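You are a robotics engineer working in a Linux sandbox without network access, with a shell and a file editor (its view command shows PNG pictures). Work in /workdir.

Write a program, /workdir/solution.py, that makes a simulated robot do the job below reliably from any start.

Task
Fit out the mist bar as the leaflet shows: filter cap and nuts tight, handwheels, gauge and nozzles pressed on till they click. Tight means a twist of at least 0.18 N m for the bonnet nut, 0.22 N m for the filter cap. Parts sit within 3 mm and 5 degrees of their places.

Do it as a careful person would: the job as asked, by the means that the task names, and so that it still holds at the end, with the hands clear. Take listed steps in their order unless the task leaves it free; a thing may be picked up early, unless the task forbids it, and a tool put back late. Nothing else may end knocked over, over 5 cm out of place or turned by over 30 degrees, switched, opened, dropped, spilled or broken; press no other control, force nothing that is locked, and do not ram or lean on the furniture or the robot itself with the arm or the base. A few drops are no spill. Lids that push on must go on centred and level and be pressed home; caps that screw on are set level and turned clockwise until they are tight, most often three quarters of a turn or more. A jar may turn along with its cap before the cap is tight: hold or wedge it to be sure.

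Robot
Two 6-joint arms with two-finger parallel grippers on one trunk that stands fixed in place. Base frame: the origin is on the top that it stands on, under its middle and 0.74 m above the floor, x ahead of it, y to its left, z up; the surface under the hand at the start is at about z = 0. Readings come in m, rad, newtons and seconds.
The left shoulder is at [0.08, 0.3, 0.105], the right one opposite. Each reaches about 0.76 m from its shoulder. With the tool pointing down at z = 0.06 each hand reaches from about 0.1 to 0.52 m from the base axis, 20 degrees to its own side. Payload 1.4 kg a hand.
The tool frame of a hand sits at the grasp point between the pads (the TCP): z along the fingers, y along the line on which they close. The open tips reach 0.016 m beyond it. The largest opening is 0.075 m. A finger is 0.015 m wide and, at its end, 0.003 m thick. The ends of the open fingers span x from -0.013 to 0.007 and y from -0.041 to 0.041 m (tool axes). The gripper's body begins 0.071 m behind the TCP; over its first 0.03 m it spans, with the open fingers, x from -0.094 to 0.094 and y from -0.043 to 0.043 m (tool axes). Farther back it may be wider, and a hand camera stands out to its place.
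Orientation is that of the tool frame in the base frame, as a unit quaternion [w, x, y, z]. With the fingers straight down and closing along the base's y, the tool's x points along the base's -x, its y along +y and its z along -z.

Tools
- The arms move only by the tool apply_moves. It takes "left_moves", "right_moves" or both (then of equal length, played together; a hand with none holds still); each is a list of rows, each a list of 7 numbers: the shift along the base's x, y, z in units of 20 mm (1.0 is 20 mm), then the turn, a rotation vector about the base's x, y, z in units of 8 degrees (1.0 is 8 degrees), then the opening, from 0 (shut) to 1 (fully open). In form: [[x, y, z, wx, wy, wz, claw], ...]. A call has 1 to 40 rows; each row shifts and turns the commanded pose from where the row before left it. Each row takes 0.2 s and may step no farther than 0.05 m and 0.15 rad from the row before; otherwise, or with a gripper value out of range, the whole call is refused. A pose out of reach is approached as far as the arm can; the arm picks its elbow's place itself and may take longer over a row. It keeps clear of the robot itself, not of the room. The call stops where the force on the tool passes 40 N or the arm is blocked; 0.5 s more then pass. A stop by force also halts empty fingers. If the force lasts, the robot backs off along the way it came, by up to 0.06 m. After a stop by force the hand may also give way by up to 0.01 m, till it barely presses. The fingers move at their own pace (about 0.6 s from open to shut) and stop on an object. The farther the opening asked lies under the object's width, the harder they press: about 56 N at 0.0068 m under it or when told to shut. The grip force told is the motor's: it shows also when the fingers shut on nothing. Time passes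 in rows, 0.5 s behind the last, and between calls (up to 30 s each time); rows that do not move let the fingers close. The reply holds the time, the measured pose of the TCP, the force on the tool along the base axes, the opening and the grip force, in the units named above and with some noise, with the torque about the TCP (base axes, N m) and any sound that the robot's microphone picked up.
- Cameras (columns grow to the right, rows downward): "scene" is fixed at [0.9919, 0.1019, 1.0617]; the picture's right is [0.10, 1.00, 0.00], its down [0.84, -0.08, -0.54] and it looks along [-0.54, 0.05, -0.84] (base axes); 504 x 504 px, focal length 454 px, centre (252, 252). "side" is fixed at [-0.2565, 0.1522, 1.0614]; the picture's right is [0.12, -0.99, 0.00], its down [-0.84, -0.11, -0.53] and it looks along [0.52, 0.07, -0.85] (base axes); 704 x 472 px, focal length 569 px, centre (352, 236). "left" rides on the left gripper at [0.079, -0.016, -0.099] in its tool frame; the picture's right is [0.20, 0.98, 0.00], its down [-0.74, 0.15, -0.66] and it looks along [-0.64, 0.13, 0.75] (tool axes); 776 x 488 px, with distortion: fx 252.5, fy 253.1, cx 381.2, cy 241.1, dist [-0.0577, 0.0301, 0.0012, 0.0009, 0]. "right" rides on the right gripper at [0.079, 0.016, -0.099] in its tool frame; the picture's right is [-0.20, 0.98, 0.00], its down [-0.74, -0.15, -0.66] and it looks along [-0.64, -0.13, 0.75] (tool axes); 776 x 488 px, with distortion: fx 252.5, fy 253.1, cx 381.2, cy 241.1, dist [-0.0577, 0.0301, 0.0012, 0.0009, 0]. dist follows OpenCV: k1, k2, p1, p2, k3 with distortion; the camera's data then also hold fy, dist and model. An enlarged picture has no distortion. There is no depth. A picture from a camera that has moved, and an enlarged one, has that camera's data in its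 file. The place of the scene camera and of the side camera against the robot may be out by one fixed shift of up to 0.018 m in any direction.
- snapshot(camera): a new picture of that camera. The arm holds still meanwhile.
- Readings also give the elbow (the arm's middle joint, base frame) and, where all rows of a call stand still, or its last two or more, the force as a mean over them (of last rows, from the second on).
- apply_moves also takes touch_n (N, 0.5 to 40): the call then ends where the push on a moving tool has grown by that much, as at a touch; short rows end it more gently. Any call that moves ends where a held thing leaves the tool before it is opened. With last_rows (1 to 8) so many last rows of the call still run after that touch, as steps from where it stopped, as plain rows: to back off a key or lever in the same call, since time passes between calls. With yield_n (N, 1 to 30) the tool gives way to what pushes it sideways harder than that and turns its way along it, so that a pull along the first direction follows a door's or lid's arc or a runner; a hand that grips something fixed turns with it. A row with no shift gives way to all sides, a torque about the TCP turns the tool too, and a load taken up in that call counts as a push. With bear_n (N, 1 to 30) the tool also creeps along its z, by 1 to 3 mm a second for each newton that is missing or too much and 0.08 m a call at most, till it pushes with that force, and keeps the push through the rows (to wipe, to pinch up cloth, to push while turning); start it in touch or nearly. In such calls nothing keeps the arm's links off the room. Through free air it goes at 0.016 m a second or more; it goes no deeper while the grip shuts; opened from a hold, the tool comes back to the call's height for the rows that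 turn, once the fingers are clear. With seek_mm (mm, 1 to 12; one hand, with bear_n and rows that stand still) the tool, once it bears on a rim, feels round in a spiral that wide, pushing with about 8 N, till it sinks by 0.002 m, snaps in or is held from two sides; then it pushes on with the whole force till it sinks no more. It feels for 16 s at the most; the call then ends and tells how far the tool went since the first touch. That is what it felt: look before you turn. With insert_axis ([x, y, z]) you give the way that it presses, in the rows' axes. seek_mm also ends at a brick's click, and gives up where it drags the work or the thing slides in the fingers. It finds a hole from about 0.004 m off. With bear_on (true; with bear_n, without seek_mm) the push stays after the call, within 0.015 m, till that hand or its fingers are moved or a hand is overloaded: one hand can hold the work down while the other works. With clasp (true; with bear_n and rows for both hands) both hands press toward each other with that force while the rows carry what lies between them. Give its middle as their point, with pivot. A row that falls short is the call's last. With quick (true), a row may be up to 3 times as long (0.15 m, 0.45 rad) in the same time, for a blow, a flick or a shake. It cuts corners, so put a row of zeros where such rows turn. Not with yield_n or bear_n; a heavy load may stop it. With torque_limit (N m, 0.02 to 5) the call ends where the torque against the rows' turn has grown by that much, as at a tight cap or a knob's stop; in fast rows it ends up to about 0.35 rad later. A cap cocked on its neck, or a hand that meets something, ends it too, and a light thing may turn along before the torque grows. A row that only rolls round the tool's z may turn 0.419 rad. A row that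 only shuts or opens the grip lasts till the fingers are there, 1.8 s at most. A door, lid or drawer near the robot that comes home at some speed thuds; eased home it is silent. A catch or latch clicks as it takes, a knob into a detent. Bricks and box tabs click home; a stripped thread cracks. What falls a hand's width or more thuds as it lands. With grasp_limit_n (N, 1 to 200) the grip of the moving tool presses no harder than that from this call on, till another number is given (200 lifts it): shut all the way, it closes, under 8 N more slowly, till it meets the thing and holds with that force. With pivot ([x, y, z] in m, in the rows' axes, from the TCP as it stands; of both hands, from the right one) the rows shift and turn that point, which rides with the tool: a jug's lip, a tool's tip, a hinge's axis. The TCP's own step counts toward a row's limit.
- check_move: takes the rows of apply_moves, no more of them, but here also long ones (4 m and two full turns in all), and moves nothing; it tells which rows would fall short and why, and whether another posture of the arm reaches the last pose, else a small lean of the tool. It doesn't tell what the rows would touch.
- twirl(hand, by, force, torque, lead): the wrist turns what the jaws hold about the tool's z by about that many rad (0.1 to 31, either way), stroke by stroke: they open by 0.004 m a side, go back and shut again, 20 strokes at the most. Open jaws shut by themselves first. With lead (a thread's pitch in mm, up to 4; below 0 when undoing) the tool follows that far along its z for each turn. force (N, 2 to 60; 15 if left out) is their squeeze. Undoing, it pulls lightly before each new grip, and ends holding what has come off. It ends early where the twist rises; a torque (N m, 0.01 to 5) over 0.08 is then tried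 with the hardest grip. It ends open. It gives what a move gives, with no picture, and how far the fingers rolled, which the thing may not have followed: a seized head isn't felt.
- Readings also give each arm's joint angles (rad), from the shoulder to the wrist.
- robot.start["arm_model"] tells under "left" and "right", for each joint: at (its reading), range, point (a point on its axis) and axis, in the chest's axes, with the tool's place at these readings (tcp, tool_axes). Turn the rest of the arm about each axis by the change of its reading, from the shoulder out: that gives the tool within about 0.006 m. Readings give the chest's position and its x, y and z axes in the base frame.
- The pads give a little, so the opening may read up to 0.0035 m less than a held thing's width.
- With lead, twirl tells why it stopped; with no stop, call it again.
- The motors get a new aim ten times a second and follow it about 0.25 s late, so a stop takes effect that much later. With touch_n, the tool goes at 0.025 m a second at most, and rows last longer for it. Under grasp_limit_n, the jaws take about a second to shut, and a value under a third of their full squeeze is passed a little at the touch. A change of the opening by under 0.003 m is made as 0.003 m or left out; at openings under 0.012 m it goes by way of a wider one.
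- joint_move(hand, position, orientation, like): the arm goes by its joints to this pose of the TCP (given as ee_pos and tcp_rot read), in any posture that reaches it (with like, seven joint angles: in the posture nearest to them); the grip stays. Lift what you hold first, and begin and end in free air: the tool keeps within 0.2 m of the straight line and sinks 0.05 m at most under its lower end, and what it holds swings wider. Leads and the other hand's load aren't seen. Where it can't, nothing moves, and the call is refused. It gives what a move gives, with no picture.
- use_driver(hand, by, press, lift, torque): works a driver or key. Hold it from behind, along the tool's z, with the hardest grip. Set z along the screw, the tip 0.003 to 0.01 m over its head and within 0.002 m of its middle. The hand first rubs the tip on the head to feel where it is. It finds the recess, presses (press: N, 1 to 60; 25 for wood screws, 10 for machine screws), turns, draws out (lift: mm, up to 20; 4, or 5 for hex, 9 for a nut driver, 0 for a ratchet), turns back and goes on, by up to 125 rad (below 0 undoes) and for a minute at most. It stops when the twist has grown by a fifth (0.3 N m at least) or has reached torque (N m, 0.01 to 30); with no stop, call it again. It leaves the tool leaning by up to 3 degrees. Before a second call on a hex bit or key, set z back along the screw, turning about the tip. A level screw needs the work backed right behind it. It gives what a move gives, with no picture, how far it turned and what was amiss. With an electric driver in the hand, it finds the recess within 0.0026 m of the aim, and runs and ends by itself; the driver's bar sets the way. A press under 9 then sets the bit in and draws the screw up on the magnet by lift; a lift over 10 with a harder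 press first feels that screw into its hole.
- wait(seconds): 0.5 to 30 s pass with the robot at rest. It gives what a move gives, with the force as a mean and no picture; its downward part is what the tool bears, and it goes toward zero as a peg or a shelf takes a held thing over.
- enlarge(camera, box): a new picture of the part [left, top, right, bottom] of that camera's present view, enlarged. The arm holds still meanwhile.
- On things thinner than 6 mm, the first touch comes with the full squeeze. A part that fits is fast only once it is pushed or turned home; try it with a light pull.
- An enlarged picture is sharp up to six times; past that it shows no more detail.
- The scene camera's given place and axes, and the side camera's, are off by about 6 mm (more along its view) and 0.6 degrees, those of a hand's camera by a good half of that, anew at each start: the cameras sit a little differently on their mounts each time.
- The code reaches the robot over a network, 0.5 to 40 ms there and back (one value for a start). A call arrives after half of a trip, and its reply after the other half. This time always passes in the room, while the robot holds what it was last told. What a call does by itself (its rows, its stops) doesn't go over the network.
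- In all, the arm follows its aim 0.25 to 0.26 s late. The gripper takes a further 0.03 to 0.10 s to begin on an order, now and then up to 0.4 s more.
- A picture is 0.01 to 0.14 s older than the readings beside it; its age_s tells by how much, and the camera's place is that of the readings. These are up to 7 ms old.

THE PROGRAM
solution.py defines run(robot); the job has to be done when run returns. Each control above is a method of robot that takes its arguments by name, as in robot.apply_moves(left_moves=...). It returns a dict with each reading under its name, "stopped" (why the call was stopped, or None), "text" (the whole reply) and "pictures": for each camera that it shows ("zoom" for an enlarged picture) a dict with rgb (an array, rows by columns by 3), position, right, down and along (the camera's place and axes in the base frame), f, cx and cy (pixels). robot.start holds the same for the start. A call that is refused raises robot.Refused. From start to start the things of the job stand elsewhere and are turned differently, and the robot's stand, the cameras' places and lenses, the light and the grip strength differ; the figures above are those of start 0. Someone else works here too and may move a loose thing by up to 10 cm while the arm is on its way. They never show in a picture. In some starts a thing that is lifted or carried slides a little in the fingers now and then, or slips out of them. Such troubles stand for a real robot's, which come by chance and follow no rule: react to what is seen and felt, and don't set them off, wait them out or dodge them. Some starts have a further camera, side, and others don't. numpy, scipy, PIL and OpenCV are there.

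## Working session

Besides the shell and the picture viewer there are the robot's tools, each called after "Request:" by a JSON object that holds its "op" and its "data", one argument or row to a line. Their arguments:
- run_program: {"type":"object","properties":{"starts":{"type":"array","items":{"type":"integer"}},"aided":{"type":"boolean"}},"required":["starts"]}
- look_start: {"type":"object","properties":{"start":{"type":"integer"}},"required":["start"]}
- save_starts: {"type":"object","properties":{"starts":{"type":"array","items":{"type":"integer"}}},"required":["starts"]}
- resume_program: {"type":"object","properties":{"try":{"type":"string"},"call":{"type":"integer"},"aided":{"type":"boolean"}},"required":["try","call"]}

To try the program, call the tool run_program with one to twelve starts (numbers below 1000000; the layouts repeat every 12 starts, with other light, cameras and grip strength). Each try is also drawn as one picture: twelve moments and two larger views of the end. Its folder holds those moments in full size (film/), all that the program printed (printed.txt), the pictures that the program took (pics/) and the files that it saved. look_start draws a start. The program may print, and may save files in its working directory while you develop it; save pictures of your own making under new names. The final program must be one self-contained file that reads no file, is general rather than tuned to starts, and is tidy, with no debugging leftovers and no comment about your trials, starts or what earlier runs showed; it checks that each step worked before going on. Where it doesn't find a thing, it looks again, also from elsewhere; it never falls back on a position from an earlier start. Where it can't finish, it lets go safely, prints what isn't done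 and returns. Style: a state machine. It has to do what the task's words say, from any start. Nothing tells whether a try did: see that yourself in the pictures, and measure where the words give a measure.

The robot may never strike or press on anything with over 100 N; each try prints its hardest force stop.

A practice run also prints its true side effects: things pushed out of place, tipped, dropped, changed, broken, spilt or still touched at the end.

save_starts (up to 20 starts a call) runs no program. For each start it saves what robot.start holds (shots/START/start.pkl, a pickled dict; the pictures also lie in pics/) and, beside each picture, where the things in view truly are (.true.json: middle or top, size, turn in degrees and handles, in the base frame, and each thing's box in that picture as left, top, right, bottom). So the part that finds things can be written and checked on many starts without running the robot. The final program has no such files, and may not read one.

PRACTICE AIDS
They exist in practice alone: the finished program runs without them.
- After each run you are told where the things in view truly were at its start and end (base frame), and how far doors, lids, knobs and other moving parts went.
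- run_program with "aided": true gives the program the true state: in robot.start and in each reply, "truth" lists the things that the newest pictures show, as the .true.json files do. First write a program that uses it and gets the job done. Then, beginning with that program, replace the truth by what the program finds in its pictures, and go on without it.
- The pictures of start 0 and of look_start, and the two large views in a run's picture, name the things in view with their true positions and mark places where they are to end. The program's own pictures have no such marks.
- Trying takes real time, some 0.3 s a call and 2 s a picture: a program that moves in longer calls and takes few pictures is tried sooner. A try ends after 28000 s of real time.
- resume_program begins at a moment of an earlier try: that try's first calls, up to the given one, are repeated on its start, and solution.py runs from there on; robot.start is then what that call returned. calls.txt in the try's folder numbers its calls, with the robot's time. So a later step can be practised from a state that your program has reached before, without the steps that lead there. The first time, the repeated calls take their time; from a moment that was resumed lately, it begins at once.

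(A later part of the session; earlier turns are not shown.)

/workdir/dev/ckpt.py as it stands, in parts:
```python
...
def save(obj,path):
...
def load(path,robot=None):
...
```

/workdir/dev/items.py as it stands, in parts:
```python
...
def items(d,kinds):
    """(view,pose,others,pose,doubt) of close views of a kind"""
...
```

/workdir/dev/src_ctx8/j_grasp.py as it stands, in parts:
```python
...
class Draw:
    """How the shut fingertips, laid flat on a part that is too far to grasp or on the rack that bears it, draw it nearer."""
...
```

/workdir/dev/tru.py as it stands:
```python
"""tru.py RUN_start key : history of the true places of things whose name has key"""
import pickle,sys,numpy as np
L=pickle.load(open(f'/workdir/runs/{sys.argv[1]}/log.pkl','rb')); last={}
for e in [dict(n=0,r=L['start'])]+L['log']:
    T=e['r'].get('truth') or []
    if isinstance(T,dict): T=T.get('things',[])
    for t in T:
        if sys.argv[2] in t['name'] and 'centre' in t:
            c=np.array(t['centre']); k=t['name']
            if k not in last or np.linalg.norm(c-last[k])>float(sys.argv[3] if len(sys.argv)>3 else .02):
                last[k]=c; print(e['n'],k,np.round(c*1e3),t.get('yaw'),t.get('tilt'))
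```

```bash
cd /workdir; sed -n 1142,1196p runs/063_start107/log.txt | cut -c1-200; python dev/tru.py 063_start107 wheel .003 | tail -22
```

```text
988 t2033 MOVE handwheel [141.3 203. 7.5] left tilt 30 h [0. 0. 12.7] skew 0 cost 2.69 seat [0. 0. 88.8]
988 t2033 > approach
993 t2048 > aim
994 t2048 again handwheel 1.45 0.641 0.529 [-2.6 -1.4 -0.1]
994 t2048 again handwheel 1.35 0.642 0.529 [-2.6 -1.4 -0.1]
994 t2048 again handwheel 1.25 0.641 0.529 [-2.6 -1.4 -0.1]
994 t2048 again handwheel 1.25 0.64 0.529 [-2.6 -1.4 -0.1]
994 t2048 again handwheel 1.25 0.64 0.529 [-2.6 -1.4 -0.1]
994 t2048 again handwheel 1.25 0.645 0.507 [-2.6 -1.4 -0.1]
994 t2048 again handwheel 1.25 0.663 0.541 [-2.6 -1.3 -0. ]
994 t2048 again handwheel 1.25 0.643 0.523 [-2.6 -1.4 -0.1]
994 t2048 again handwheel 0 0.641 0.529 [-2.6 -1.4 -0.1]
994 t2048 seen [-2.6 -1.3 -0. ] slip [0. 0. -0.] arm off [2.1 0.7 -1.4 5.6 -4.5 -0. ]
995 t2048 > reach
996 t2052 near [0.1 0.9 5.5] for 2.32
1004 t2061    dip 5.86 left 0.12 gave 0.195 calls 3 lead 2.32
1005 t2062 stage [-1.5 2.5 0.1] 51 [-450.6 -442. 2594. 1166. 564.6 1819.1]
1005 t2062 down [-1.5 2.5 0.1] [1.1 2.4 0.5]
1005 t2062 > grasp
1006 t2063 gap 36.3 width 38 force 59.7 [0.3 -0.1 0.3 -0.3 -0.5 0.6]
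1008 t2066 held 1 0.61 80 [-1.5 0.2 1.1 -26.1 -10.6 15.2] False
1008 t2066 sight  
1008 t2066 > bring
1011 t2072 bar slip [-1. 0.7 -1. ]
1011 t2072 > align
1012 t2072 held 1 0.56 67 [0. 0.2 0. -7.8 3.3 4.3] False
1012 t2072 seat 0.6 90 [-0.8 1.2 0.7]
1012 t2072 sight [2.4 1.2 20.9 -10. -13.9] 
1014 t2075 held 1 0.55 68 [-0. 0. -0. -2.6 -0.5 1.5] False
1014 t2075 seat 0.64 96 [0.2 -0. -0.9]
1014 t2075 sight [0.7 0. 21.2 -8.7 -8.8] 
1016 t2078 held 1 0.54 66 [-0. -0. 0. 0.8 -0.8 -0.4] False
1016 t2078 seat 0.63 95 [-0. -0. -0.1]
1016 t2078 sight [0.5 0. 21.1 -7.2 -9.7] 
1018 t2080 held 1 0.54 68 [-0.1 -0. 0.1 1.8 -1.6 -1. ] False
1018 t2080 seat 0.61 89 [-0.3 0.1 0.3]
1018 t2080 sight [-0.5 0.2 16.7 2.4 -10. ] 
1018 t2080 > enter
1023 t2087 nudged [-5. 0.8 68.8 -53.4 2.8]
1039 t2102    dip 64.4 left 2.46 gave -11.8 calls 15 lead -0.0257
1040 t2103 dipped [-1.3 0.4 6.9 58.7 -22.9] depth 3
1040 t2103 > push_home
1041 t2111 F 0 [-0.1 -0.3 7.3 0.2 1.5] [-25.4 37.3 -24.1] 
1042 t2113 F 4 [-0.1 -0.3 7.6 -1.2 1.9] [-11.5 17. -15.2] 
1043 t2115 F 8 [0.1 0.2 8.2 -3.3 -0.3] [-9. 13.4 -16.9] 
1044 t2117 F 12 [0.3 0.6 8.7 -5. -2.2] [-6.8 10.3 -19.3] 
1045 t2118 F 16 [-0.5 0.7 8.4 -1.6 -2.9] [-5.8 8.4 -22.2] 
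1046 t2120 F 20 [-1.1 1.2 7.8 1.3 -5. ] [-6.7 9.4 -26.9] 
1047 t2122 F 24 [-4.2 2.2 1.8 22.8 -9.7] [-12. 17.3 -34.3] 
1048 t2124 F 24 [-5.3 2.5 -1.2 23.4 -9.8] [-15.3 22.6 -38.2] 
1049 t2127 F 24 [-5.7 2.5 -2. 18.8 -8.3] [-7.1 9.6 -31.6] 
1050 t2129 F 28 [-5.8 2.5 -5.8 21.8 -8.9] [-2.8 3.8 -30.9] 
1051 t2131 F 28 [-5.8 2.5 -7.1 19.7 -8.4] [-5.5 7.4 -34.1] 
1052 t2133 F 28 [-6. 2.6 -7.4 19. -8.2] [-6.1 8.4 -35. ] 
1053 t2136 F 32 [-10.4 5.2 -19.4 50.9 -22.6] [-4.7 6.8 -34.9] 
2002 red handwheel [ 410. -269.   96.] 123.0 0
2003 red handwheel [ 361. -219.   96.] -14.0 0
2003 red handwheel [ 460. -318.   96.] -180.0 0
2003 red handwheel [ 410. -269.   96.] 123.0 0
2004 red handwheel [ 361. -219.   96.] -14.0 0
2004 red handwheel [ 460. -318.   96.] -180.0 0
2004 red handwheel [ 410. -269.   96.] 123.0 0
2005 red handwheel [ 361. -219.   96.] -14.0 0
2005 red handwheel [ 460. -318.   96.] -180.0 0
2005 red handwheel [ 410. -269.   96.] 123.0 0
2006 red handwheel [ 361. -219.   96.] -14.0 0
2006 red handwheel [ 460. -318.   96.] -180.0 0
2006 red handwheel [ 410. -269.   96.] 123.0 0
2007 red handwheel [ 361. -219.   96.] -14.0 0
2007 red handwheel [ 460. -318.   96.] -180.0 0
2007 red handwheel [ 410. -269.   96.] 123.0 0
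2008 red handwheel [ 361. -219.   96.] -14.0 0
2008 red handwheel [ 460. -318.   96.] -180.0 0
2008 red handwheel [ 410. -269.   96.] 123.0 0
2009 red handwheel [ 361. -219.   96.] -14.0 0
2009 red handwheel [ 460. -318.   96.] -180.0 0
2009 red handwheel [ 410. -269.   96.] 123.0 0
```

```bash
cd /workdir; python - <<'E'
from PIL import Image
import glob
fs=[f for f in sorted(glob.glob('runs/063_start107/s*.jpg')) if 992<=int(f.split('/s')[-1][:4])<=1060 or 1177<=int(f.split('/s')[-1][:4])<=1206]
print([f[-16:] for f in fs])
w,h=388,244
m=Image.new('RGB',(4*w,-(-len(fs)//4)*h))
from PIL import ImageDraw
for i,f in enumerate(fs):
    m.paste(Image.open(f).resize((w,h)),(i%4*w,i//4*h)); ImageDraw.Draw(m).text((i%4*w+2,i//4*h+2),f.split('/')[-1],fill=(255,255,0))
m.save('v/m.png')
E
```

```text
['7/s0994_pick.jpg', '7/s1008_held.jpg', '7/s1012_held.jpg', '7/s1012_seat.jpg', '7/s1014_held.jpg', '7/s1014_seat.jpg', '7/s1016_held.jpg', '7/s1016_seat.jpg', '7/s1018_held.jpg', '7/s1018_seat.jpg', '7/s1055_held.jpg', '7/s1055_seat.jpg', 's1059_fitted.jpg', '7/s1059_seat.jpg', '7/s1177_pick.jpg', '7/s1181_pick.jpg', '7/s1194_held.jpg', '7/s1197_held.jpg', '7/s1197_seat.jpg', '7/s1199_held.jpg', '7/s1199_seat.jpg', '7/s1201_held.jpg', '7/s1201_seat.jpg', '7/s1205_held.jpg', '7/s1205_seat.jpg']
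```

View /workdir/v/m.png

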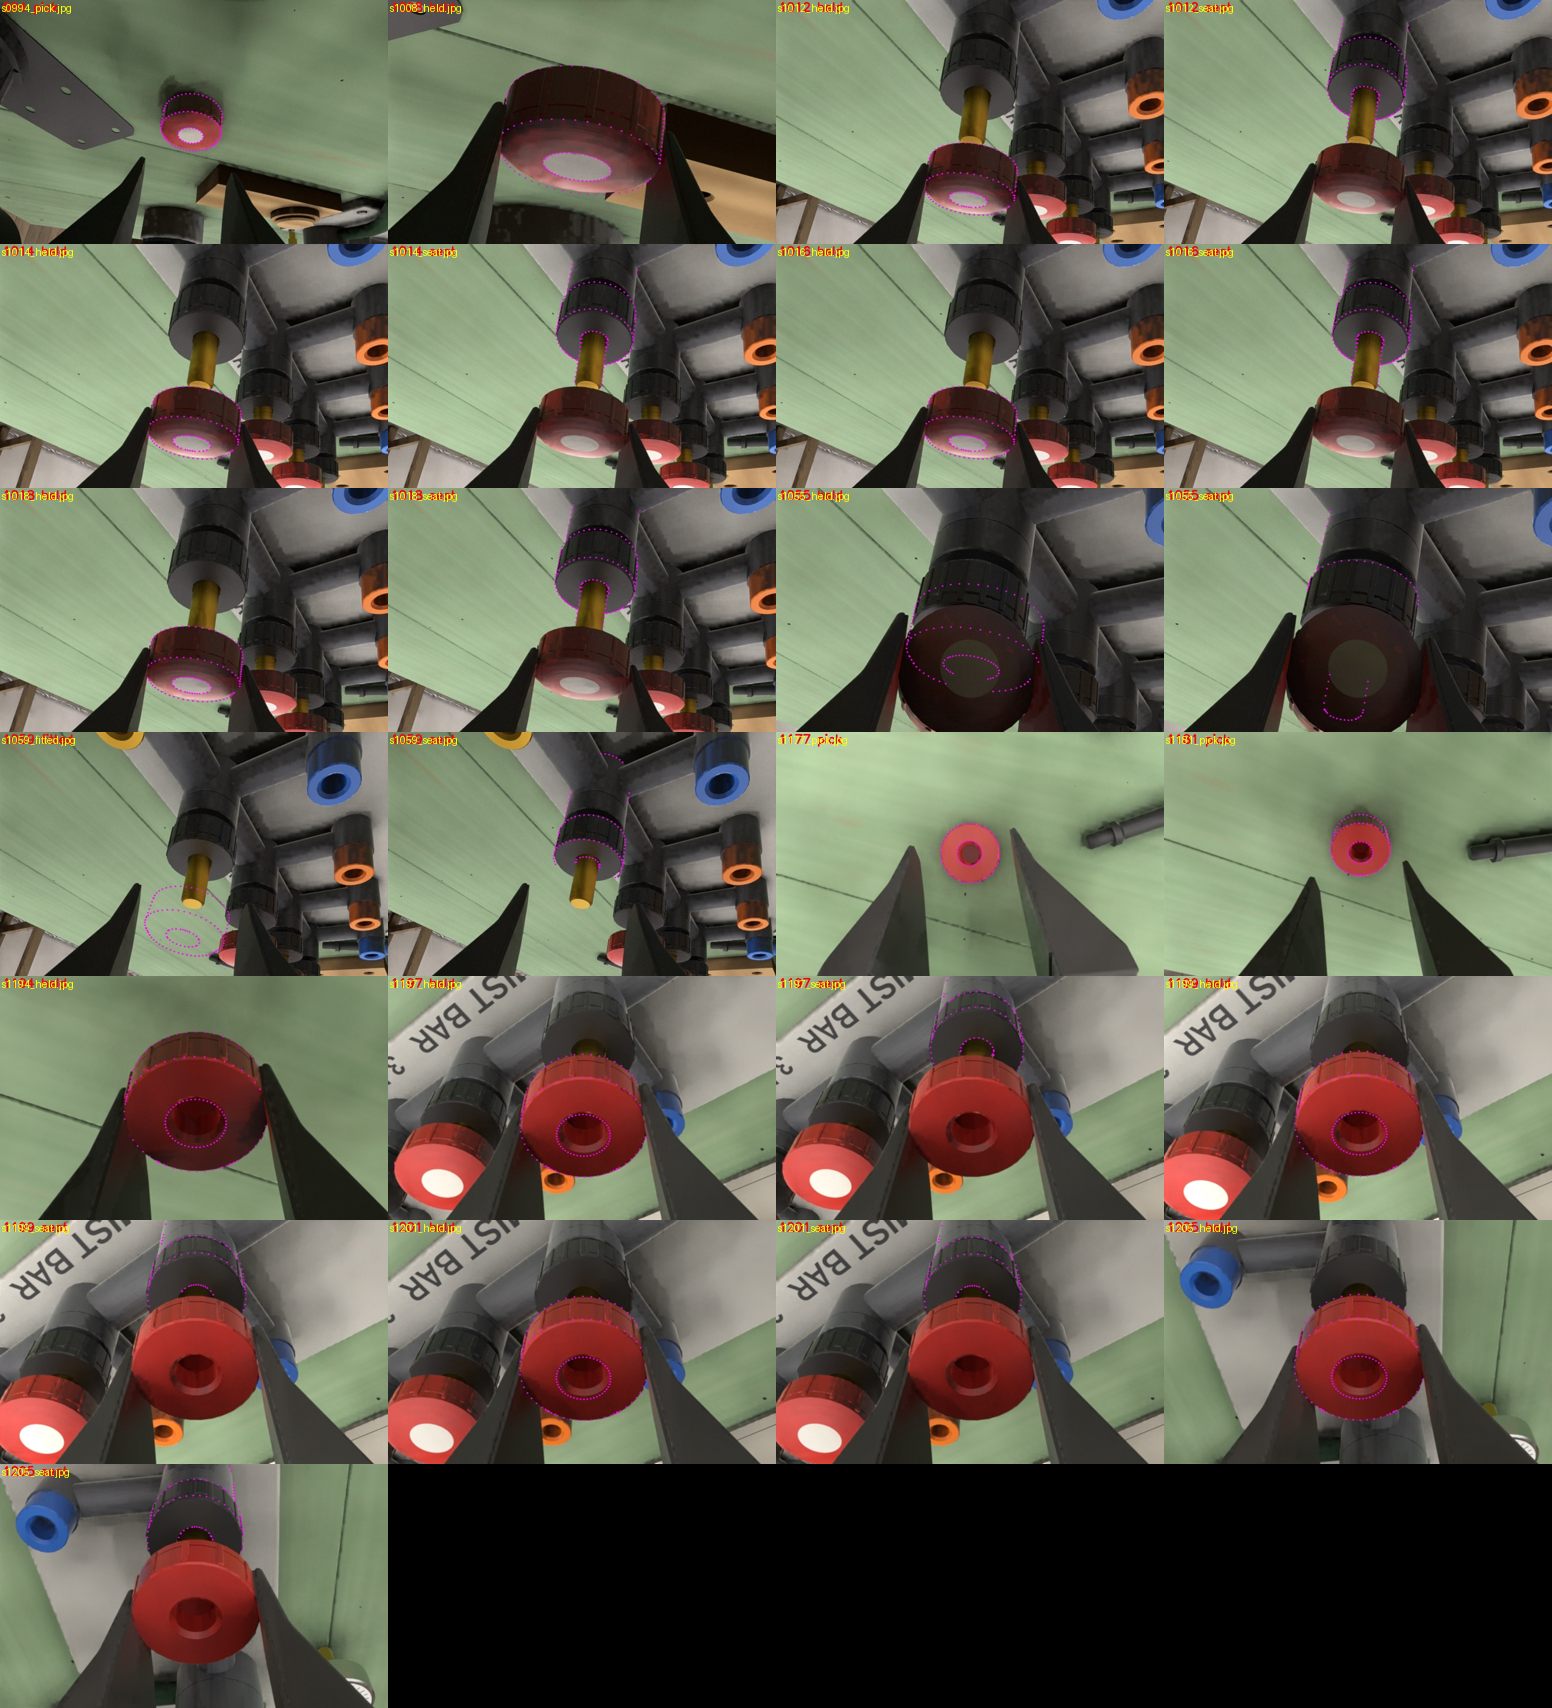

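```bash
cd /workdir; cat dev/jl.py | head -20; python - <<'E'
import pickle,numpy as np
np.set_printoptions(precision=3,suppress=True,linewidth=200)
L=pickle.load(open('runs/063_start107/log.pkl','rb'))
for e in L['log']:
    if 1009<=e['n']<=1043:
        r=e['r']; a={k:v for k,v in e.items() if k not in('r',)}
        kw=e.get('kw') or e.get('args') or {}
        mv=kw.get('left_moves')
        print(e['n'],e.get('name'),np.array(r['left_joint angles']),np.array(r['left_ee_pos']),np.array(r['left_contact_force']), (np.array(mv)[:,:6].sum(0)*[20,20,20,8,8,8]) if mv else '', r['stopped'] or '')
print(L['log'][5].keys())
print([e for e in L['log'] if e['n']==1020][0]['r']['text'])
E
```

```text
"""jl.py RUN from to side: joint readings per call"""
import pickle,sys,numpy as np
L=pickle.load(open(f'/workdir/runs/{sys.argv[1]}/log.pkl','rb'))['log']; a,b=int(sys.argv[2]),int(sys.argv[3]); s=sys.argv[4]; q0=None
for i,e in enumerate(L,1):
    if a<=i<=b:
        r=e['r']; 
        if s+'_joint angles' in r:
            q=np.array(r[s+'_joint angles'])[[0,1,3,4,5,6]]; q0=q if q0 is None else q0
            print(i,np.round((q-q0)*1e3).astype(int),np.round(np.array(r[s+'_ee_pos'])*1e3,1),r[s+'_contact_force'])Traceback (most recent call last):
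  File "<stdin>", line 9, in <module>
KeyError: 'left_joint angles'
```

```bash
cd /workdir; cat src/e_kin.py src/i_plan.py
```

```text
# ---------------------------------------------------------------- the arm's build

SIDES = {"left": 1.0, "right": -1.0}
LINKS = np.array([[0.06, 0.3, 0.105], [0.02, 0, 0], [0, 0, 0.264], [-0.06, 0, 0.245], [0, 0, 0.0741], [0, 0, 0]])
AXES = (2, 1, 1, 1, 0, 2)
TCP = np.array([0.044, 0, 0.1661])
MASSES = (None, (1.47, (0, 0, 0.13)), (0.98, (-0.05, 0, 0.12)), (0.47, (0, 0, 0.05)), (0.4, (0, 0, 0)), (0.8, (0.009, 0, 0.066)))
LOWEST = np.array([-2.55, -1.5, 0.42, -1.49, -1.49, -2.0])
HIGHEST = np.array([2.55, 2.0, 3.0, 1.49, 1.49, 2.0])


def turns(axis, angles):
    """Rotations about one of the three axes, for an array of angles."""
    angles = np.asarray(angles, float)
    rot = np.zeros(angles.shape + (3, 3))
    i, j = (axis + 1) % 3, (axis + 2) % 3
    rot[..., axis, axis] = 1
    rot[..., i, i] = rot[..., j, j] = np.cos(angles)
    rot[..., j, i] = np.sin(angles)
    rot[..., i, j] = -rot[..., j, i]
    return rot


def frames(rots, ats):
    poses = np.zeros(np.broadcast_shapes(np.shape(rots)[:-2], np.shape(ats)[:-1]) + (4, 4))
    poses[..., :3, :3], poses[..., :3, 3], poses[..., 3, 3] = rots, ats, 1
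    return poses


def shoulder(side):
    return LINKS[0] * [1, SIDES[side], 1]


def link_poses(side, joints):
    """The poses of the six links and of the tool, for one set of joint angles or many."""
    poses = [frames(turns(2, joints[..., 0]), shoulder(side))]
    for i in range(1, 6):
        poses.append(poses[-1] @ frames(turns(AXES[i], joints[..., i]), LINKS[i]))
    return poses + [poses[-1] @ frame(None, TCP)]


def tool_pose(side, joints):
    return link_poses(side, joints)[-1]


def jacobian(side, joints):
    poses = link_poses(side, joints)
    axes = np.array([pose[:3, axis] for pose, axis in zip(poses, AXES)])
    return np.c_[np.cross(axes, [poses[-1][:3, 3] - pose[:3, 3] for pose in poses[:6]]), axes].T


def torques_for(side, joints, push):
    """The joint torques that make a push: a force, and its moment about the base's origin."""
    return np.stack([((push[3:] - np.cross(pose[..., :3, 3], push[:3])) * pose[..., :3, axis]).sum(-1)
                     for pose, axis in zip(link_poses(side, joints), AXES)], -1)


def gravity(side, joints):
    """The torque that the arm's own weight puts on each joint."""
    poses, torques, weight, moment = link_poses(side, joints), np.zeros(6), 0.0, np.zeros(3)
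    for i in range(5, 0, -1):
        weight, moment = weight + 9.81 * MASSES[i][0], moment + 9.81 * MASSES[i][0] * carry(poses[i], MASSES[i][1])
        torques[i] = np.cross(UP, moment - weight * poses[i][:3, 3]) @ poses[i][:3, AXES[i]]
    return torques


def solve_joints(side, poses):
    """The joint angles for tool poses, and how far beyond the stretched arm those lie."""
    rot = poses[..., :3, :3]
    wrist = poses[..., :3, 3] - rot @ TCP - shoulder(side)
    swing = np.arctan2(wrist[..., 1], wrist[..., 0])
    rest = turns(2, -swing) @ rot
    pitch = np.arctan2(rest[..., 0, 2], rest[..., 2, 2]) % (2 * math.pi)
    out = np.hypot(wrist[..., 0], wrist[..., 1]) - LINKS[1, 0] - LINKS[4, 2] * np.sin(pitch)
    up = wrist[..., 2] - LINKS[4, 2] * np.cos(pitch)
    upper, fore = LINKS[2, 2], norm(LINKS[3])
    cosine = (out * out + up * up - upper ** 2 - fore ** 2) / (2 * upper * fore)
    bend = np.arccos(np.clip(cosine, -1, 1))
    lift = np.arctan2(out, up) - np.arctan2(fore * np.sin(bend), upper + fore * np.cos(bend))
    elbow = bend + math.atan2(-LINKS[3, 0], LINKS[3, 2])
    joints = np.stack([swing, lift, elbow, pitch - lift - elbow, np.arcsin(np.clip(-rest[..., 1, 2], -1, 1)),
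                       np.arctan2(rest[..., 1, 0], rest[..., 1, 1])], -1)
    return joints, np.maximum(np.abs(cosine) - 1, 0)


# ---------------------------------------------------------------- routes

PARKED = np.array([0, -0.72, 1.85, 1.44, 0, 0])
STAND_GUARD = obstacles_of(Body(STAND[:2], np.eye(4)), 3 * MM) + obstacles_of(Body(STAND[2:], np.eye(4)), 0.014)


def foot_guard(side):
    """The room round an arm's foot that the robot keeps its hands out of."""
    foot = frame(None, shoulder(side) * [1, 1, 0])
    return [Obstacle(foot, (0.031, 0.108, 0.053)), Obstacle(foot, (0.037, 0.101, 0.02), 3 * MM), Obstacle(foot, (0, 0.093), 0.058)]


def arm_guard(side, joints):
    """The room round one arm, and round the stand, that the other arm keeps out of."""
    links = link_poses(side, joints)
    bodies = [Body(PALM + WRIST + fingers(OPEN), links[-1])] + [Body(solids, links[i]) for i, solids in LIMBS]
    return [obstacle for body in bodies for obstacle in obstacles_of(body, 0.03)] + STAND_GUARD + foot_guard(side)


PARKED_GUARDS = {side: arm_guard(side, PARKED) for side in SIDES}


class Room:
    """What one arm has to keep clear of, and by what share it may cut into the usual margins."""

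    def __init__(self, scene, arm, leave_out=(), slack=0.0):
        self.scene, self.arm, self.side, self.slack = scene, arm, arm.side, slack
        other = scene.other(arm)
        self.other_now, self.other_parked = arm_guard(other.side, other.joints), PARKED_GUARDS[other.side]
        self.foot = foot_guard(arm.side)
        bar = scene.bar
        self.things = obstacles_of(Body(BAR, bar)) + obstacles_of(Body(HOSE + WALL, bar), 3 * MM)
        for thing in scene.fitted:
            self.things += [] if thing in leave_out else obstacles_of(Body(thing.solids, bar @ thing.pose))
        for thing in scene.loose:
            self.things += [] if thing in leave_out else obstacles_of(thing, 0.6 * thing.blur + 2 * MM * (thing.kind is LEAFLET))
        if not scene.all_of(LEAFLET):
            self.things += obstacles_of(Body(LEAFLET.solids, bar @ at_mm(40, 150)), 0.04) + obstacles_of(Body(LEAFLET.solids, bar @ at_mm(40, 220)), 0.06)

    def from_robot(self, joints, tool_balls, other):
        """The clearance between the hand and the rest of the robot, which goes by its readings."""
        joints = joints - self.arm.bias(0)
        links = link_poses(self.side, joints)
        hand = placed(links[-1], tool_balls)
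        local = (hand[..., :3] - links[1][..., None, :3, 3]) @ links[1][..., :3, :3]
        local[..., 2] -= np.clip(local[..., 2], 0, 0.26)
        own = (np.linalg.norm(local + [7 * MM, 0, 0], axis=-1) - hand[..., 3] - 0.047).min(-1)
        return np.minimum(own, np.minimum(clearance(hand, self.foot, 0.05), clearance(arm_balls(self.side, joints, tool_balls), other, 0.05)))

    def clear(self, joints, tool_balls):
        """The clearance of each set of joint angles from things, and its height over the table."""
        balls = arm_balls(self.side, joints, tool_balls)
        return (np.minimum(clearance(balls, self.things), self.from_robot(joints, tool_balls, self.other_now) + 8 * MM),
                height_over_table(balls[..., :len(tool_balls), :]) - self.scene.floor)

    def tool_balls(self):
        arm = self.arm
        balls = hand_balls(self.side, max(arm.gap, arm.opening))
        return np.r_[balls, placed(arm.held.in_tool, part_balls(arm.held.kind))] if arm.held else balls

    def route(self, start, goal):
        """Joint angles to pass on a free way between two sets of them, or None."""
        balls, chance = self.tool_balls(), np.random.default_rng(0)
        ends = np.array([start, goal])
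        spare, places = np.minimum(*self.clear(ends, balls)), tool_pose(self.side, ends)[:, :3, 3]

        def free(a, b, widening):
            joints = np.linspace(a, b, 2 + int(np.abs(b - a) @ [40, 40, 35, 20, 15, 10]))
            away = np.linalg.norm(tool_pose(self.side, joints)[:, None, :3, 3] - places, axis=-1)
            needed = np.minimum((spare - 1.5 * MM + widening * np.maximum(away - 0.01, 0)).min(1), 0.022)
            return (np.minimum(*self.clear(joints, balls)) > needed).all()

        def way_out(end, attempt):
            if attempt == 0:
                return self.arm.solve(self.arm.raised(tool_pose(self.side, end), 0.06))[0]
            if attempt < 5:
                return end - [0, 0.12 * attempt, 0, 0, 0, 0]
            return (end + (PARKED - end) * [0, 1, 1, 1, 1, 1] * chance.uniform(0, 0.9)
                    + chance.normal([0, -0.1, -0.15, 0, 0, 0], [0.2, 0.15, 0.3, 0.2, 0.2, 0.3]))

        if free(start, goal, 0.17):
            return [goal]
        exits = [[[start]], [[goal]]]
        for widening, attempt in itertools.product((0.17, 0.08, 0.02), range(40)):
            for found, others in zip(exits, exits[::-1]):
                stem = found[min(attempt % 2, len(found) - 1)]
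                way = stem + [np.clip(way_out(stem[-1], attempt), LOWEST + 0.08, HIGHEST - 0.08)]
                if free(*way[-2:], widening):
                    found.append(way)
                    for other in others[:1] + others[1:][-3:]:
                        if free(way[-1], other[-1], widening):
                            return (way + other[::-1] if found is exits[0] else other + way[::-1])[1:]
        return None

    def permits(self, *legs):
        """Tells whether the arm may follow some legs. Near its own body the robot is asked."""
        return self.from_robot(self.arm.rows_of(legs), self.tool_balls(), self.other_now).min() > 0.03 or self.arm.reaches(*legs)

    def travel(self, goal, onward=(), **options):
        """Takes the arm to joint angles by a free way, if it may go on from there along some legs. Tells whether it got there."""
        legs = [(via, FAST) for via in self.route(self.arm.joints, goal) or ()]
        return bool(legs) and self.permits(*legs, *onward) and self.arm.follow(*legs, **options)

    def outlooks(self, chance, count=400):
        """Postures, high and clear of everything, from which the hand may look at the table."""
        joints = chance.uniform([-1.7, -0.6, 0.6, 0.6, -0.7, -1.9], [1.7, 1.0, 2.3, 1.45, 0.7, 1.9], (count, 6))
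        joints = joints[tool_pose(self.side, joints)[:, 2, 2] < -0.45]
        beside, height = self.clear(joints, self.tool_balls())
        return joints[(beside > 0.028) & (height > 0.025) & (height + self.scene.floor > 0.1)]

    def camera_view(self, joints):
        return View(self.arm.lens, tool_pose(self.side, joints) @ self.arm.camera_in_tool())
```

```bash
cd /workdir; python - <<'E'
import pickle,numpy as np
np.set_printoptions(precision=3,suppress=True,linewidth=220)
L=pickle.load(open('runs/063_start107/log.pkl','rb'))
print({k:type(v) for k,v in L['log'][1019].items()})
for e in L['log']:
    if 1009<=e['n']<=1043 and 'left_joint angles' in e['r']:
        r=e['r']
        kw=[v for k,v in e.items() if isinstance(v,dict) and k!='r'][0]
        mv=kw.get('left_moves')
        print(e['n'],np.array(r['left_joint angles']),np.array(r['left_ee_pos']),np.array(r['left_contact_force']), (np.array(mv)[:,:6].sum(0)*[20,20,20,8,8,8]).round(1) if mv else '', r['stopped'] or '', r['time_s'])
print([e for e in L['log'] if e['n']==1020][0]['r']['text'])
E
```

```text
{'n': <class 'int'>, 'name': <class 'str'>, 'args': <class 'dict'>, 'r': <class 'dict'>}
1010 [ 1.002  0.855  0.     0.588  1.239  1.241 -0.476] [ 0.313 -0.161  0.139] [-2.3  3.4 -1.4] [ 171.5 -365.2   79.1    0.1   -2.    37.8]  2071.9
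1013 [ 1.     0.838  0.     0.62   1.223  1.232 -0.469] [ 0.312 -0.16   0.139] [-6.4  7.1 -4.1] [-1.2  1.8 -3.8  0.   0.6 -0.2]  2074.9
1015 [ 1.     0.838  0.     0.621  1.223  1.234 -0.469] [ 0.312 -0.16   0.139] [ 4.1 -5.5  3.1] [ 1.2  0.4 -0.9  0.   0.1  0.3]  2077.5
1017 [ 1.     0.833  0.     0.646  1.211  1.234 -0.469] [ 0.311 -0.159  0.135] [-0.3  0.9 -0.8] [ 0.1  0.1 -0.1 -0.  -0.1  0. ]  2080.2
1019 [ 1.     0.833  0.     0.611  1.215  1.234 -0.469] [ 0.314 -0.163  0.145] [-0.3 -1.1  0.7] [-0.3  0.2  2.3  0.1 -0.  -0.2]  2081.9
1020 [ 1.     0.834  0.     0.565  1.262  1.234 -0.471] [ 0.311 -0.159  0.154] [-5.7  9.6 -5.2] [-0.4  1.   8.3 -0.4 -0.2  0. ]  2083.2
1021 [ 1.     0.838  0.     0.52   1.295  1.232 -0.471] [ 0.31  -0.157  0.164] [-6.4  9.1 -4.6] [-0.5  1.1 10.8 -0.6 -0.4 -0.1]  2084.6
1022 [ 0.998  0.846  0.     0.463  1.335  1.232 -0.471] [ 0.31  -0.155  0.174] [-1.5  1.1  0.4] [-1.   1.2  9.5 -0.5 -0.2 -0. ]  2085.9
1023 [ 0.998  0.878  0.     0.354  1.403  1.232 -0.471] [ 0.308 -0.153  0.185] [-0.1  0.7  1.3] [-0.5  2.1 10.4 -0.5 -0.3  0.1]  2087.2
1024 [ 1.     0.918  0.     0.386  1.393  1.234 -0.471] [ 0.309 -0.155  0.157] [-2.7  3.2  0. ] [  1.8  -2.8 -29.6   2.9   1.8  -0. ]  2088.2
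1025 [ 0.998  0.918  0.     0.396  1.388  1.232 -0.471] [ 0.309 -0.154  0.154] [-2.4  3.6 -0.6] [ 0.1 -0.2 -3.   0.3  0.2 -0. ]  2089.1
1026 [ 0.998  0.932  0.     0.393  1.386  1.232 -0.471] [ 0.31  -0.156  0.149] [-4.3  6.7 -3.5] [ 0.1 -0.2 -3.   0.3  0.2  0. ]  2090.0
1027 [ 0.998  0.932  0.     0.407  1.381  1.232 -0.471] [ 0.31  -0.155  0.145] [-3.9  6.3 -2.7] [ 0.1 -0.2 -3.   0.3  0.2 -0. ]  2090.9
1028 [ 0.998  0.932  0.     0.419  1.372  1.234 -0.471] [ 0.31  -0.155  0.141] [ 2.  -3.1  1.5] [ 0.1 -0.2 -3.   0.3  0.2  0. ]  2091.9
1029 [ 0.998  0.932  0.     0.44   1.361  1.234 -0.471] [ 0.31  -0.156  0.136] [-4.9  6.3 -2.7] [ 0.1 -0.1 -3.   0.3  0.2 -0. ]  2092.8
1030 [ 1.     0.937  0.     0.414  1.363  1.234 -0.471] [ 0.311 -0.158  0.141] [ 0.7 -1.1  1.8] [ 0.1 -0.1 -3.   0.3  0.2 -0. ]  2093.7
1031 [ 1.     0.977  0.     0.358  1.388  1.234 -0.471] [ 0.313 -0.16   0.136] [ 0.7 -1.   2.1] [ 0.1 -0.1 -3.   0.3  0.2  0. ]  2094.9
1032 [ 1.     0.965  0.     0.414  1.374  1.234 -0.471] [ 0.311 -0.157  0.127] [ 4.1 -4.8  5.3] [ 0.1 -0.1 -3.   0.3  0.2  0. ]  2095.8
1033 [ 1.     0.965  0.     0.414  1.372  1.234 -0.471] [ 0.311 -0.157  0.127] [ 1.3 -2.1  1.9] [ 0.1 -0.1 -3.   0.3  0.2 -0. ]  2096.7
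1034 [ 1.     0.972  0.     0.4    1.374  1.234 -0.471] [ 0.312 -0.159  0.127] [-5.6  7.6 -2.9] [ 0.  -0.1 -3.   0.3  0.2  0. ]  2097.8
1035 [ 1.     0.967  0.     0.415  1.363  1.234 -0.471] [ 0.312 -0.159  0.126] [-4.9  7.7 -2. ] [ 0.  -0.  -3.   0.3  0.2 -0. ]  2098.8
1036 [ 1.     0.969  0.     0.414  1.363  1.234 -0.471] [ 0.312 -0.159  0.126] [ 1.1 -2.   4.1] [ 0.  -0.  -2.4  0.2  0.1  0. ]  2099.7
1037 [ 1.     0.981  0.     0.387  1.379  1.232 -0.471] [ 0.312 -0.159  0.126] [-0.6  0.6  3.2] [ 0.  -0.  -2.6  0.2  0.2  0. ]  2100.6
1038 [ 1.     0.974  0.     0.401  1.37   1.234 -0.471] [ 0.312 -0.159  0.125] [-4.8  7.1  0.8] [ 0.  -0.  -3.   0.3  0.2 -0. ]  2101.6
1039 [ 1.     0.991  0.     0.368  1.389  1.234 -0.471] [ 0.312 -0.159  0.125] [-4.8  6.5  1.6] [-0.   0.  -2.1  0.2  0.1  0. ]  2102.5
1040 [ 1.     0.977  0.     0.396  1.374  1.232 -0.471] [ 0.312 -0.159  0.125] [ 1.7 -3.   6.7] [-0.   0.  -0.4  0.   0.  -0. ]  2103.2
1041 [ 0.995  0.794  0.     0.757  1.133  1.22  -0.469] [ 0.312 -0.158  0.125] [ 0.7 -1.6  0.4] [ 0.4  0.1 19.  -5.5 -2.9  0.1]  2111.2
1042 [ 0.995  0.794  0.     0.761  1.133  1.222 -0.469] [ 0.312 -0.158  0.124] [ 0.6 -1.3  4.6] [ -3.6   9.2 -18.8   3.9   1.8   0.3]  2113.1
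1043 [ 0.995  0.794  0.     0.763  1.134  1.225 -0.471] [ 0.312 -0.157  0.123] [-2.   3.1  6.2] [ -3.8  10.1 -19.8   4.    1.6   0.2]  2115.1
time_s: 2083.2
left_ee_pos: [0.3113, -0.1585, 0.1542]
left_tcp_rot: [0.183, 0.672, 0.684, -0.219]
left_contact_force: [-5.7, 9.6, -5.2]
left_torque: [-0.02, -0.02, 0.02]
left_finger_gap: 0.0363
left_grasp_force: 60.2
left_joint angles: [1.0, 0.834, 0.0, 0.565, 1.262, 1.234, -0.471]
left_elbow: [0.1759, 0.1189, 0.282]
right_ee_pos: [0.204, -0.3, 0.2439]
right_tcp_rot: [0.299, -0.01, 0.954, -0.004]
right_contact_force: [-0.4, -0.6, -0.1]
right_torque: [-0.07, 0.01, 0.02]
right_finger_gap: 0.0464
right_grasp_force: 0.1
right_joint angles: [0.012, -0.709, 0.0, 1.829, 1.412, 1.578, -0.01]
right_elbow: [-0.092, -0.3021, 0.3059]
left joints allow a turn about the tool's z of: [1.571, -2.618]
chest position: [0.0001, 0.0, 0.1051]
chest axes: [[1.0, 0.0, 0.0], [0.0, 1.0, 0.0], [0.0, 0.0, 1.0]]
```

```bash
cd /workdir; sed -n 1,275p src/j_grasp.py
```

```text
# ---------------------------------------------------------------- grasps

PAD = np.array([(6.5, 15.5), (-6.5, 15.5), (-29.6, -12.6), (6.5, -12.6)]) * MM
CORNER, TIP = np.array([6.5, 0, 15.5]) * MM, np.array([0, 0, 15.5]) * MM
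SPINS = np.arange(36) * 10 * DEG
RISE, DEEPEST = 0.035, 0.0125
RING_WALL, RING_MIDDLE, RING_OPENING = 4.6 * MM, 25.4 * MM, 8 * MM


class Grasps:
    """Ways to hold a kind: its pose in the tool, the width and the point at which it is pinched, the tool's tilt against
    its axis, and a cost. Each is made from a tilt, a height on the part, a depth in the fingers and a spin."""

    def __init__(self, found):
        self.in_tool, self.width, self.pinch, self.ways, self.cost = map(np.array, zip(*found))
        self.tilt = self.ways[:, 0]

    @property
    def endwise(self):
        return abs(self.in_tool[0, 1, 2]) > 0.75

    def only(self, in_tool):
        """The one grasp that the hand has on a part."""
        twin = copy.copy(self)
        twin.in_tool, twin.pinch, twin.ways = in_tool[None], np.zeros((1, 3)), np.zeros((1, 4))
        twin.tilt = np.arccos(-in_tool[2:3, 2].clip(-1, 1))
        return twin

    def tools(self, skew):
        """The tool's pose against the part for each grasp and spin. With a skew the fingers come at a slant, and
        turn the part into line as they close."""
        pinch = frames(np.eye(3), self.pinch)
        slants = frames(turns(0, np.where(self.pinch[:, 1] > 0, -skew, skew)), np.zeros(3))
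        return frames(turns(2, SPINS + self.ways[:, 3:]), np.zeros(3)) @ (pinch @ slants @ np.linalg.inv(self.in_tool @ pinch))[:, None]


def by_wall():
    """The ring keeps round when its wall is pinched between the corners of the pads."""
    for tilt, side in itertools.product(np.r_[0:30:10, 30:76:3] * DEG, (1, -1)):
        rot = rot_y(math.pi + tilt)
        centre = CORNER + [0, side * RING_MIDDLE, 0] - rot @ [max(0.012 * (tilt - 45 * DEG), -6.5 * MM), 0, 0.5 * MM]
        yield frame(rot, centre), RING_WALL, (0, -side * RING_MIDDLE, 3 * MM), (tilt, 0, 0, 0), min((tilt / DEG - 45) ** 2 / 100, 6)


def across():
    """Gripped from outside the ring can't be carried, as it gives, but it can be turned on the neck."""
    for tilt in np.arange(-60, 61, 7.5) * DEG:
        in_tool = frame(rot_y(math.pi + tilt), (-2 * MM, 0, 9 * MM)) @ frame(None, -RING.middle)
        yield in_tool, 2 * RING.radius, RING.middle, (tilt, 0, 0, 0), 0.0


def by_ends():
    """A standing cartridge that is too far off for level fingers is pinched between its top and the underside of its collar."""
    for tilt, slant, spin, side in itertools.product(np.arange(-30, 31, 5) * DEG, np.array([62, 65, 68]) * DEG, (0, 5 * DEG), (1, -1)):
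        across, collar = np.array([0, side * math.cos(slant), math.sin(slant)]), np.array([0, -side * 11.3, 25.6]) * MM
        width = (np.array([0, side * 5, 57.5]) * MM - collar) @ across
        pinch = collar + across * width / 2
        in_tool = frame(rot_y(math.pi + tilt) @ rot_x(-side * slant), (0, 0, 0.012)) @ frame(None, -pinch)
        yield in_tool, width, pinch, (tilt, 0, 0, spin), 2 + (tilt / (20 * DEG)) ** 2 + (slant - 62 * DEG) / (4 * DEG)


def by_side(kind, ways):
    """Grasps across a round stretch; they cost more as the touch gets shorter and nearer to the fingertips."""
    own, edges = obstacles_of(Body(kind.solids, np.eye(4))), np.roll(PAD, -1, 0) - PAD
    for radius, low, high in kind.holds:
        wider = [drum for drum in own if drum.half[0] > radius + 1.5 * MM]
        lines = np.array([[(x, 0, z) for z in np.arange(low + 0.25 * MM, high, 0.5 * MM)] for x in (-2 * MM, 0, 2 * MM)])
        hand = hand_balls("left", 2 * radius)
        for way in ways[(ways[:, 1] > low) & (ways[:, 1] <= high) & (ways[:, 2] <= DEEPEST)]:
            tilt, height, depth, _ = way
            in_tool = frame(rot_y(math.pi + tilt), (0, 0, depth)) @ frame(None, (0, 0, -height))
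            x, _, z = carry(in_tool, lines).T[..., None]
            touch = ((z - PAD[:, 1]) * edges[:, 0] > (x - PAD[:, 0]) * edges[:, 1]).all(-1).sum(0).min() * 0.5 * MM
            balls = placed(inverse(in_tool), hand)
            if touch >= min(7 * MM, 0.7 * (high - low)) and clearance(balls, wider) > 2 * MM < clearance(balls[2 * len(FINGER_BALLS):], own):
                cost = 3 * (1 - min(touch / min(0.018, high - low), 1)) + np.interp(depth, (0.008, 0.011, DEEPEST), (0, 0.4, 1.9))
                yield in_tool, 2 * radius, height * UP, way, cost


@functools.cache
def grasps_of(kind):
    """The usual grasps on a kind."""
    if kind is RING:
        return Grasps(by_wall())
    heights = np.concatenate([np.linspace(low + 2 * MM, high, 3 + int((high - low) / 0.012)) for _, low, high in kind.holds])
    return Grasps(by_side(kind, np.array(list(itertools.product(np.arange(-180, 180, 7.5) * DEG, heights, (0.008, 0.011, DEEPEST), [0])))))


def shortfall(value, least, enough, slack=0.0):
    """A cost of 0 for a value that is enough, rising to 1 at the least, and endless more than some slack beyond that."""
    share = np.maximum(enough - value, 0) / (enough - least)
    return np.where(share > 1 + slack, np.inf, share ** 2)


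def levelled(pose):
    """The same pose of a turned part, spun so that its y is level."""
    across = np.cross(UP, pose[:3, 2]) if abs(pose[2, 2]) < 0.95 else np.cross(pose[:3, 2], [1, 0, 0])
    return frame(np.c_[np.cross(unit(across), pose[:3, 2]), unit(across), pose[:3, 2]], pose[:3, 3])


def tool_costs(room, tools, opening, rise, wanted=True, touching=False, closing=0.0, taking=False):
    """What it costs to bring the hand straight down to each of some poses: endless where it can't be done.
    Where the fingertips are meant to touch, only the rest of the hand has to be clear. A fingertip may stand
    on the table if it lifts off as the fingers close by so much. To take a part, the hand may lean on its way."""
    costs, hand = np.full(tools.shape[:-2], np.inf), hand_balls(room.side, opening)
    short = functools.partial(shortfall, slack=room.slack)
    index = np.nonzero((tools[..., 2, 2] < -0.1) & wanted)
    low, inside = room.arm.solve(tools[index])
    high, above = room.arm.solve(room.arm.raised(tools[index], rise) if taking else frame(None, rise * UP) @ tools[index])
    cost = 3 * short(np.minimum(inside, above + 0.01), 0.03, 0.15)
    for tool, weight in room.arm.failures:
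        cost += weight * np.exp(-np.linalg.norm((tools[index] - tool)[:, :3] * [1, 1, 1, 15], axis=(1, 2)) ** 2 / 0.3)
    live = np.flatnonzero(np.isfinite(cost))
    tips = hand[:, 2] > -0.008
    heights = tools[index][live, 2, :3] @ hand[:, :3].T + tools[index][live, 2, 3:] - hand[:, 3]
    lowest = heights[:, tips].min(1) + touching
    cost[live] += 3 * (lowest < 0) + 1.5 * short(lowest + np.abs(tools[index][live, 2, 1]) * np.broadcast_to(closing, costs.shape)[index][live] / 2, 0, 3 * MM)
    cost[live] += 2 * short(heights[:, ~tips].min(1), 2.5 * MM, 8 * MM)
    for joints in (low, high):
        live = np.flatnonzero(np.isfinite(cost))
        if len(live) and not touching:
            cost[live] += 4 * short(clearance(placed(tool_pose(room.side, joints[live]), hand[tips]), room.things, 6 * MM), 0.5 * MM, 6 * MM)
        live = np.flatnonzero(np.isfinite(cost))
        if len(live):
            cost[live] += 4 * short(clearance(arm_balls(room.side, joints[live], hand[~tips]), room.things, 0.012), 2.5 * MM, 0.012)
    live = np.flatnonzero(np.isfinite(cost))
    if len(live):
        spare = room.from_robot(low[live], hand, room.other_parked)
        cost[live] += 4 * short(spare, -3 * MM, 0.015) + 1.5 * np.maximum(7 - spare / MM, 0)
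    costs[index] = cost
    return costs


class Station:
    """A pose of a part at which an arm takes it or lets it go, and the cost of each grasp and spin there."""

    def __init__(self, room, kind, pose, spare, rise=RISE, wanted=None, skew=0.0, grasps=None, taking=False):
        self.arm, self.grasps, self.pose, self.skew = room.arm, grasps or grasps_of(kind), levelled(pose), skew
        if room.arm.held:
            self.grasps = self.grasps.only(room.arm.held.in_tool)
        self.by_wall = self.grasps.width[0] == RING_WALL
        self.opening = ring_opening(skew) if self.by_wall else OPEN if self.grasps.endwise else min(2 * kind.radius + spare, OPEN)
        self.tools, self.rise, self.taking = self.pose @ self.grasps.tools(skew), rise, taking
        self.closing = (self.opening - self.grasps.width[:len(self.tools), None]) * (abs(pose[2, 2]) < 0.7 and not room.arm.held)
        self.costs = self.costs_at(room, kind, self.pose, self.tools, self.closing, True if wanted is None else wanted[:, None])
        self.costs += 6 * self.tools[..., 2, 1] ** 2

    def costs_at(self, room, kind, pose, tools, closing, wanted=True):
        if (self.skew or self.opening < 2 * kind.radius + 5 * MM) and not self.by_wall:
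            room = copy.copy(room)
            room.things = room.things + obstacles_of(Body(kind.solids, pose))
        return tool_costs(room, tools, self.opening, self.rise, wanted, self.by_wall, closing, self.taking)

    @property
    def best(self):
        return self.costs.min(1)

    @property
    def least(self):
        return (self.best + self.grasps.cost).min()

    def tool(self, grasp):
        return self.tools[grasp, np.argmin(self.costs[grasp])]

    def allows(self, scene, thing, tool, grasp):
        """Tells whether the hand still has room, or nearly, to come down to a pose by a thing."""
        tools = frames(np.eye(3), np.outer([0, 1, 2], MM * UP)) @ tool
        return np.isfinite(self.costs_at(Room(scene, self.arm, [thing], 0.55), thing.kind, thing.pose, tools, self.closing[grasp, 0])).any()


def ring_opening(skew):
    """The opening round the ring's wall. At a slant it is such that the lower finger stands on the rack."""
    return 2 * (0.011 - 2.5 * MM * math.cos(skew)) / math.sin(skew) - 6 * MM if skew else RING_OPENING


def hidden(room, tools, point, radius):
    """How much (0 to 1) other things hide a point from the hand's camera; those within a radius of it don't count."""
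    way = (tools @ room.arm.camera_in_tool())[..., :3, 3] - point
    shares = np.minimum(np.arange(radius, 0.14, 0.008) / np.linalg.norm(way[..., :2], axis=-1)[..., None], 1)
    points = point + way[..., None, :] * shares[..., None]
    return np.clip(0.5 - clearance(np.concatenate([points, np.zeros(points.shape[:-1] + (1,))], -1), room.things, 6 * MM) / 0.012, 0, 1)


def sight_costs(room, tools, seat):
    """What it costs that the hand's camera sees the post of a seat from low down or past the held part, or either of them
    past other things."""
    heights = np.array([min(seat.entry, 0.06) - 5 * MM, seat.entry + 5 * MM + seat.kind.middle[2]]) - seat.home
    post, part = carry(room.scene.bar @ seat.pose, np.outer(heights, UP))
    way = (tools @ room.arm.camera_in_tool())[..., :3, 3] - post
    slope = np.interp(np.arctan2(way[..., 2], np.linalg.norm(way[..., :2], axis=-1)) / DEG, (20, 45, 66, 78), (4, 0, 0, 8))
    return 4 * hidden(room, tools, post, 0.036) + 5 * hidden(room, tools, part, 0.036) + slope * (seat.kind is not RING)


def seat_station(room, seat, wanted=None):
    """The station at a seat. There the tool should stand steeply, see well, and for a thread have room to turn clockwise."""
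    lowest = seat.entry + 2 * MM if seat.kind is RING else seat.home
    pose = shifted(room.scene.bar @ seat.pose, (lowest - seat.home) * UP)
    station = Station(room, seat.kind, pose, 0.012 if seat.fixing == "screw" else 0.008, seat.over - lowest + 0.012, wanted)
    station.costs += 2.5 * station.grasps.tilt[:, None] ** 2
    if seat.fixing == "screw":
        ahead = np.cumprod([np.roll(station.costs < 9, step, 1) for step in range(13)], 0)
        station.costs = station.costs + 5 * shortfall((ahead.sum(0) - 1) * SPINS[1], 25 * DEG, 120 * DEG)
    live = np.isfinite(station.costs)
    if live.any() and seat.fixing == "press":
        joints = room.arm.solve(station.tools[live])[0]
        strained = joints + torques_for(room.side, joints, pushing(pose[:3, 3], 24)) / STIFFNESS
        station.costs[live] += 30 * np.maximum(0.03 - room.arm.inside(strained), 0)
        station.costs += 24 * np.maximum(np.abs(station.grasps.tilt[:, None]) - 45 * DEG, 0)
    if live.any():
        station.costs[live] += sight_costs(room, frame(None, (seat.entry + 5 * MM - lowest) * UP) @ station.tools[live], seat)
    return station


class Move:
    """A part, and the grasp with which one arm takes it from one station to another (a seat, or a place on the table)."""

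    def __init__(self, thing, pick, put, seat=None):
        self.thing, self.arm, self.pick, self.put, self.seat = thing, pick.arm, pick, put, seat
        costs = pick.best + put.best + pick.grasps.cost
        self.grasp, self.parallax = np.argmin(costs), np.zeros(3)
        self.cost = costs[self.grasp] + 3 * (thing.sightings == 0)


def pick_option(room, thing, slant=None, grasps=None):
    """A station at which a part lies: the usual one, or one where the fingers open less widely or come at a slant."""
    kind, skew = thing.kind, slant or 0.0
    spare = 0.013 if slant is None else 0.01 + 0.04 * abs(skew) if skew else 0.006 - 2 * (kind.radius - kind.holds[:, 0].max())
    station = Station(room, kind, thing.pose, spare, skew=skew, grasps=grasps, taking=True)
    station.costs += 0 if slant is None else 3 + abs(skew) / ((24 if thing.lying else 12) * DEG) if skew else 2
    live = np.isfinite(station.costs)
    if live.any():
        station.costs[live] += 5 * hidden(room, room.arm.raised(station.tools[live], RISE), thing.middle, 0.02)
    return station


def most_skew(thing):
    """How far the closing fingers can be relied on to turn a part into line."""
    return (28 if thing.kind.height < 3 * thing.kind.radius else 60 if thing.lying else 15) * DEG


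def refined(room, thing, station):
    """A station that is bred from another, which may be short of room, by varying its best grasp ever more finely."""
    chance, loose = np.random.default_rng(0), Room(room.scene, room.arm, [thing], 2.0)
    for spread in np.geomspace(1.5, 0.2, 16):
        way = station.grasps.ways[np.argmin(station.best + station.grasps.cost)]
        ways = np.r_[[way], way + spread * chance.normal(0, [5 * DEG, 3 * MM, 1.5 * MM, 4 * DEG], (50, 4))]
        slant = np.clip(station.skew + spread * chance.normal(0, 5 * DEG), -most_skew(thing), most_skew(thing)) if station.skew else 0.0
        station = min(station, pick_option(loose, thing, slant, Grasps(by_side(thing.kind, ways))), key=lambda option: option.least)
    return pick_option(Room(room.scene, room.arm, [thing], 0.4), thing, station.skew, station.grasps)


def pick_station(scene, arm, thing):
    """The station at which a part is taken best. The harder it is to get at, the more ways are tried."""
    room, kind = Room(scene, arm, [thing]), thing.kind
    options = [pick_option(room, thing)]
    if (options[0].best < 1).mean() < 0.2 and kind is not RING:
        options.append(pick_option(room, thing, 0.0))
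    best = min(options, key=lambda station: -np.exp(-station.best / 2).sum())
    if best.least < 7 or norm(thing.middle - shoulder(arm.side)) > 0.82:
        return best
    if kind is RING:
        return min(best, pick_option(room, thing, 45 * DEG), key=lambda station: station.least)
    if kind is CARTRIDGE and not thing.lying:
        best = min(best, pick_option(Room(scene, arm, [thing], 0.4), thing, grasps=Grasps(by_ends())), key=lambda station: station.least)
    loose, slants = Room(scene, arm, [thing], 2.0), np.arange(12 * DEG, most_skew(thing) + DEG, 12 * DEG)
    for group in ([0.0], slants, -slants):
        start = min((pick_option(loose, thing, slant) for slant in group), key=lambda station: station.least)
        if start.least < 2 * best.least:
            best = min(best, refined(room, thing, start), key=lambda station: station.least)
    return best


def free_places(scene, thing, rests, chance, count):
```

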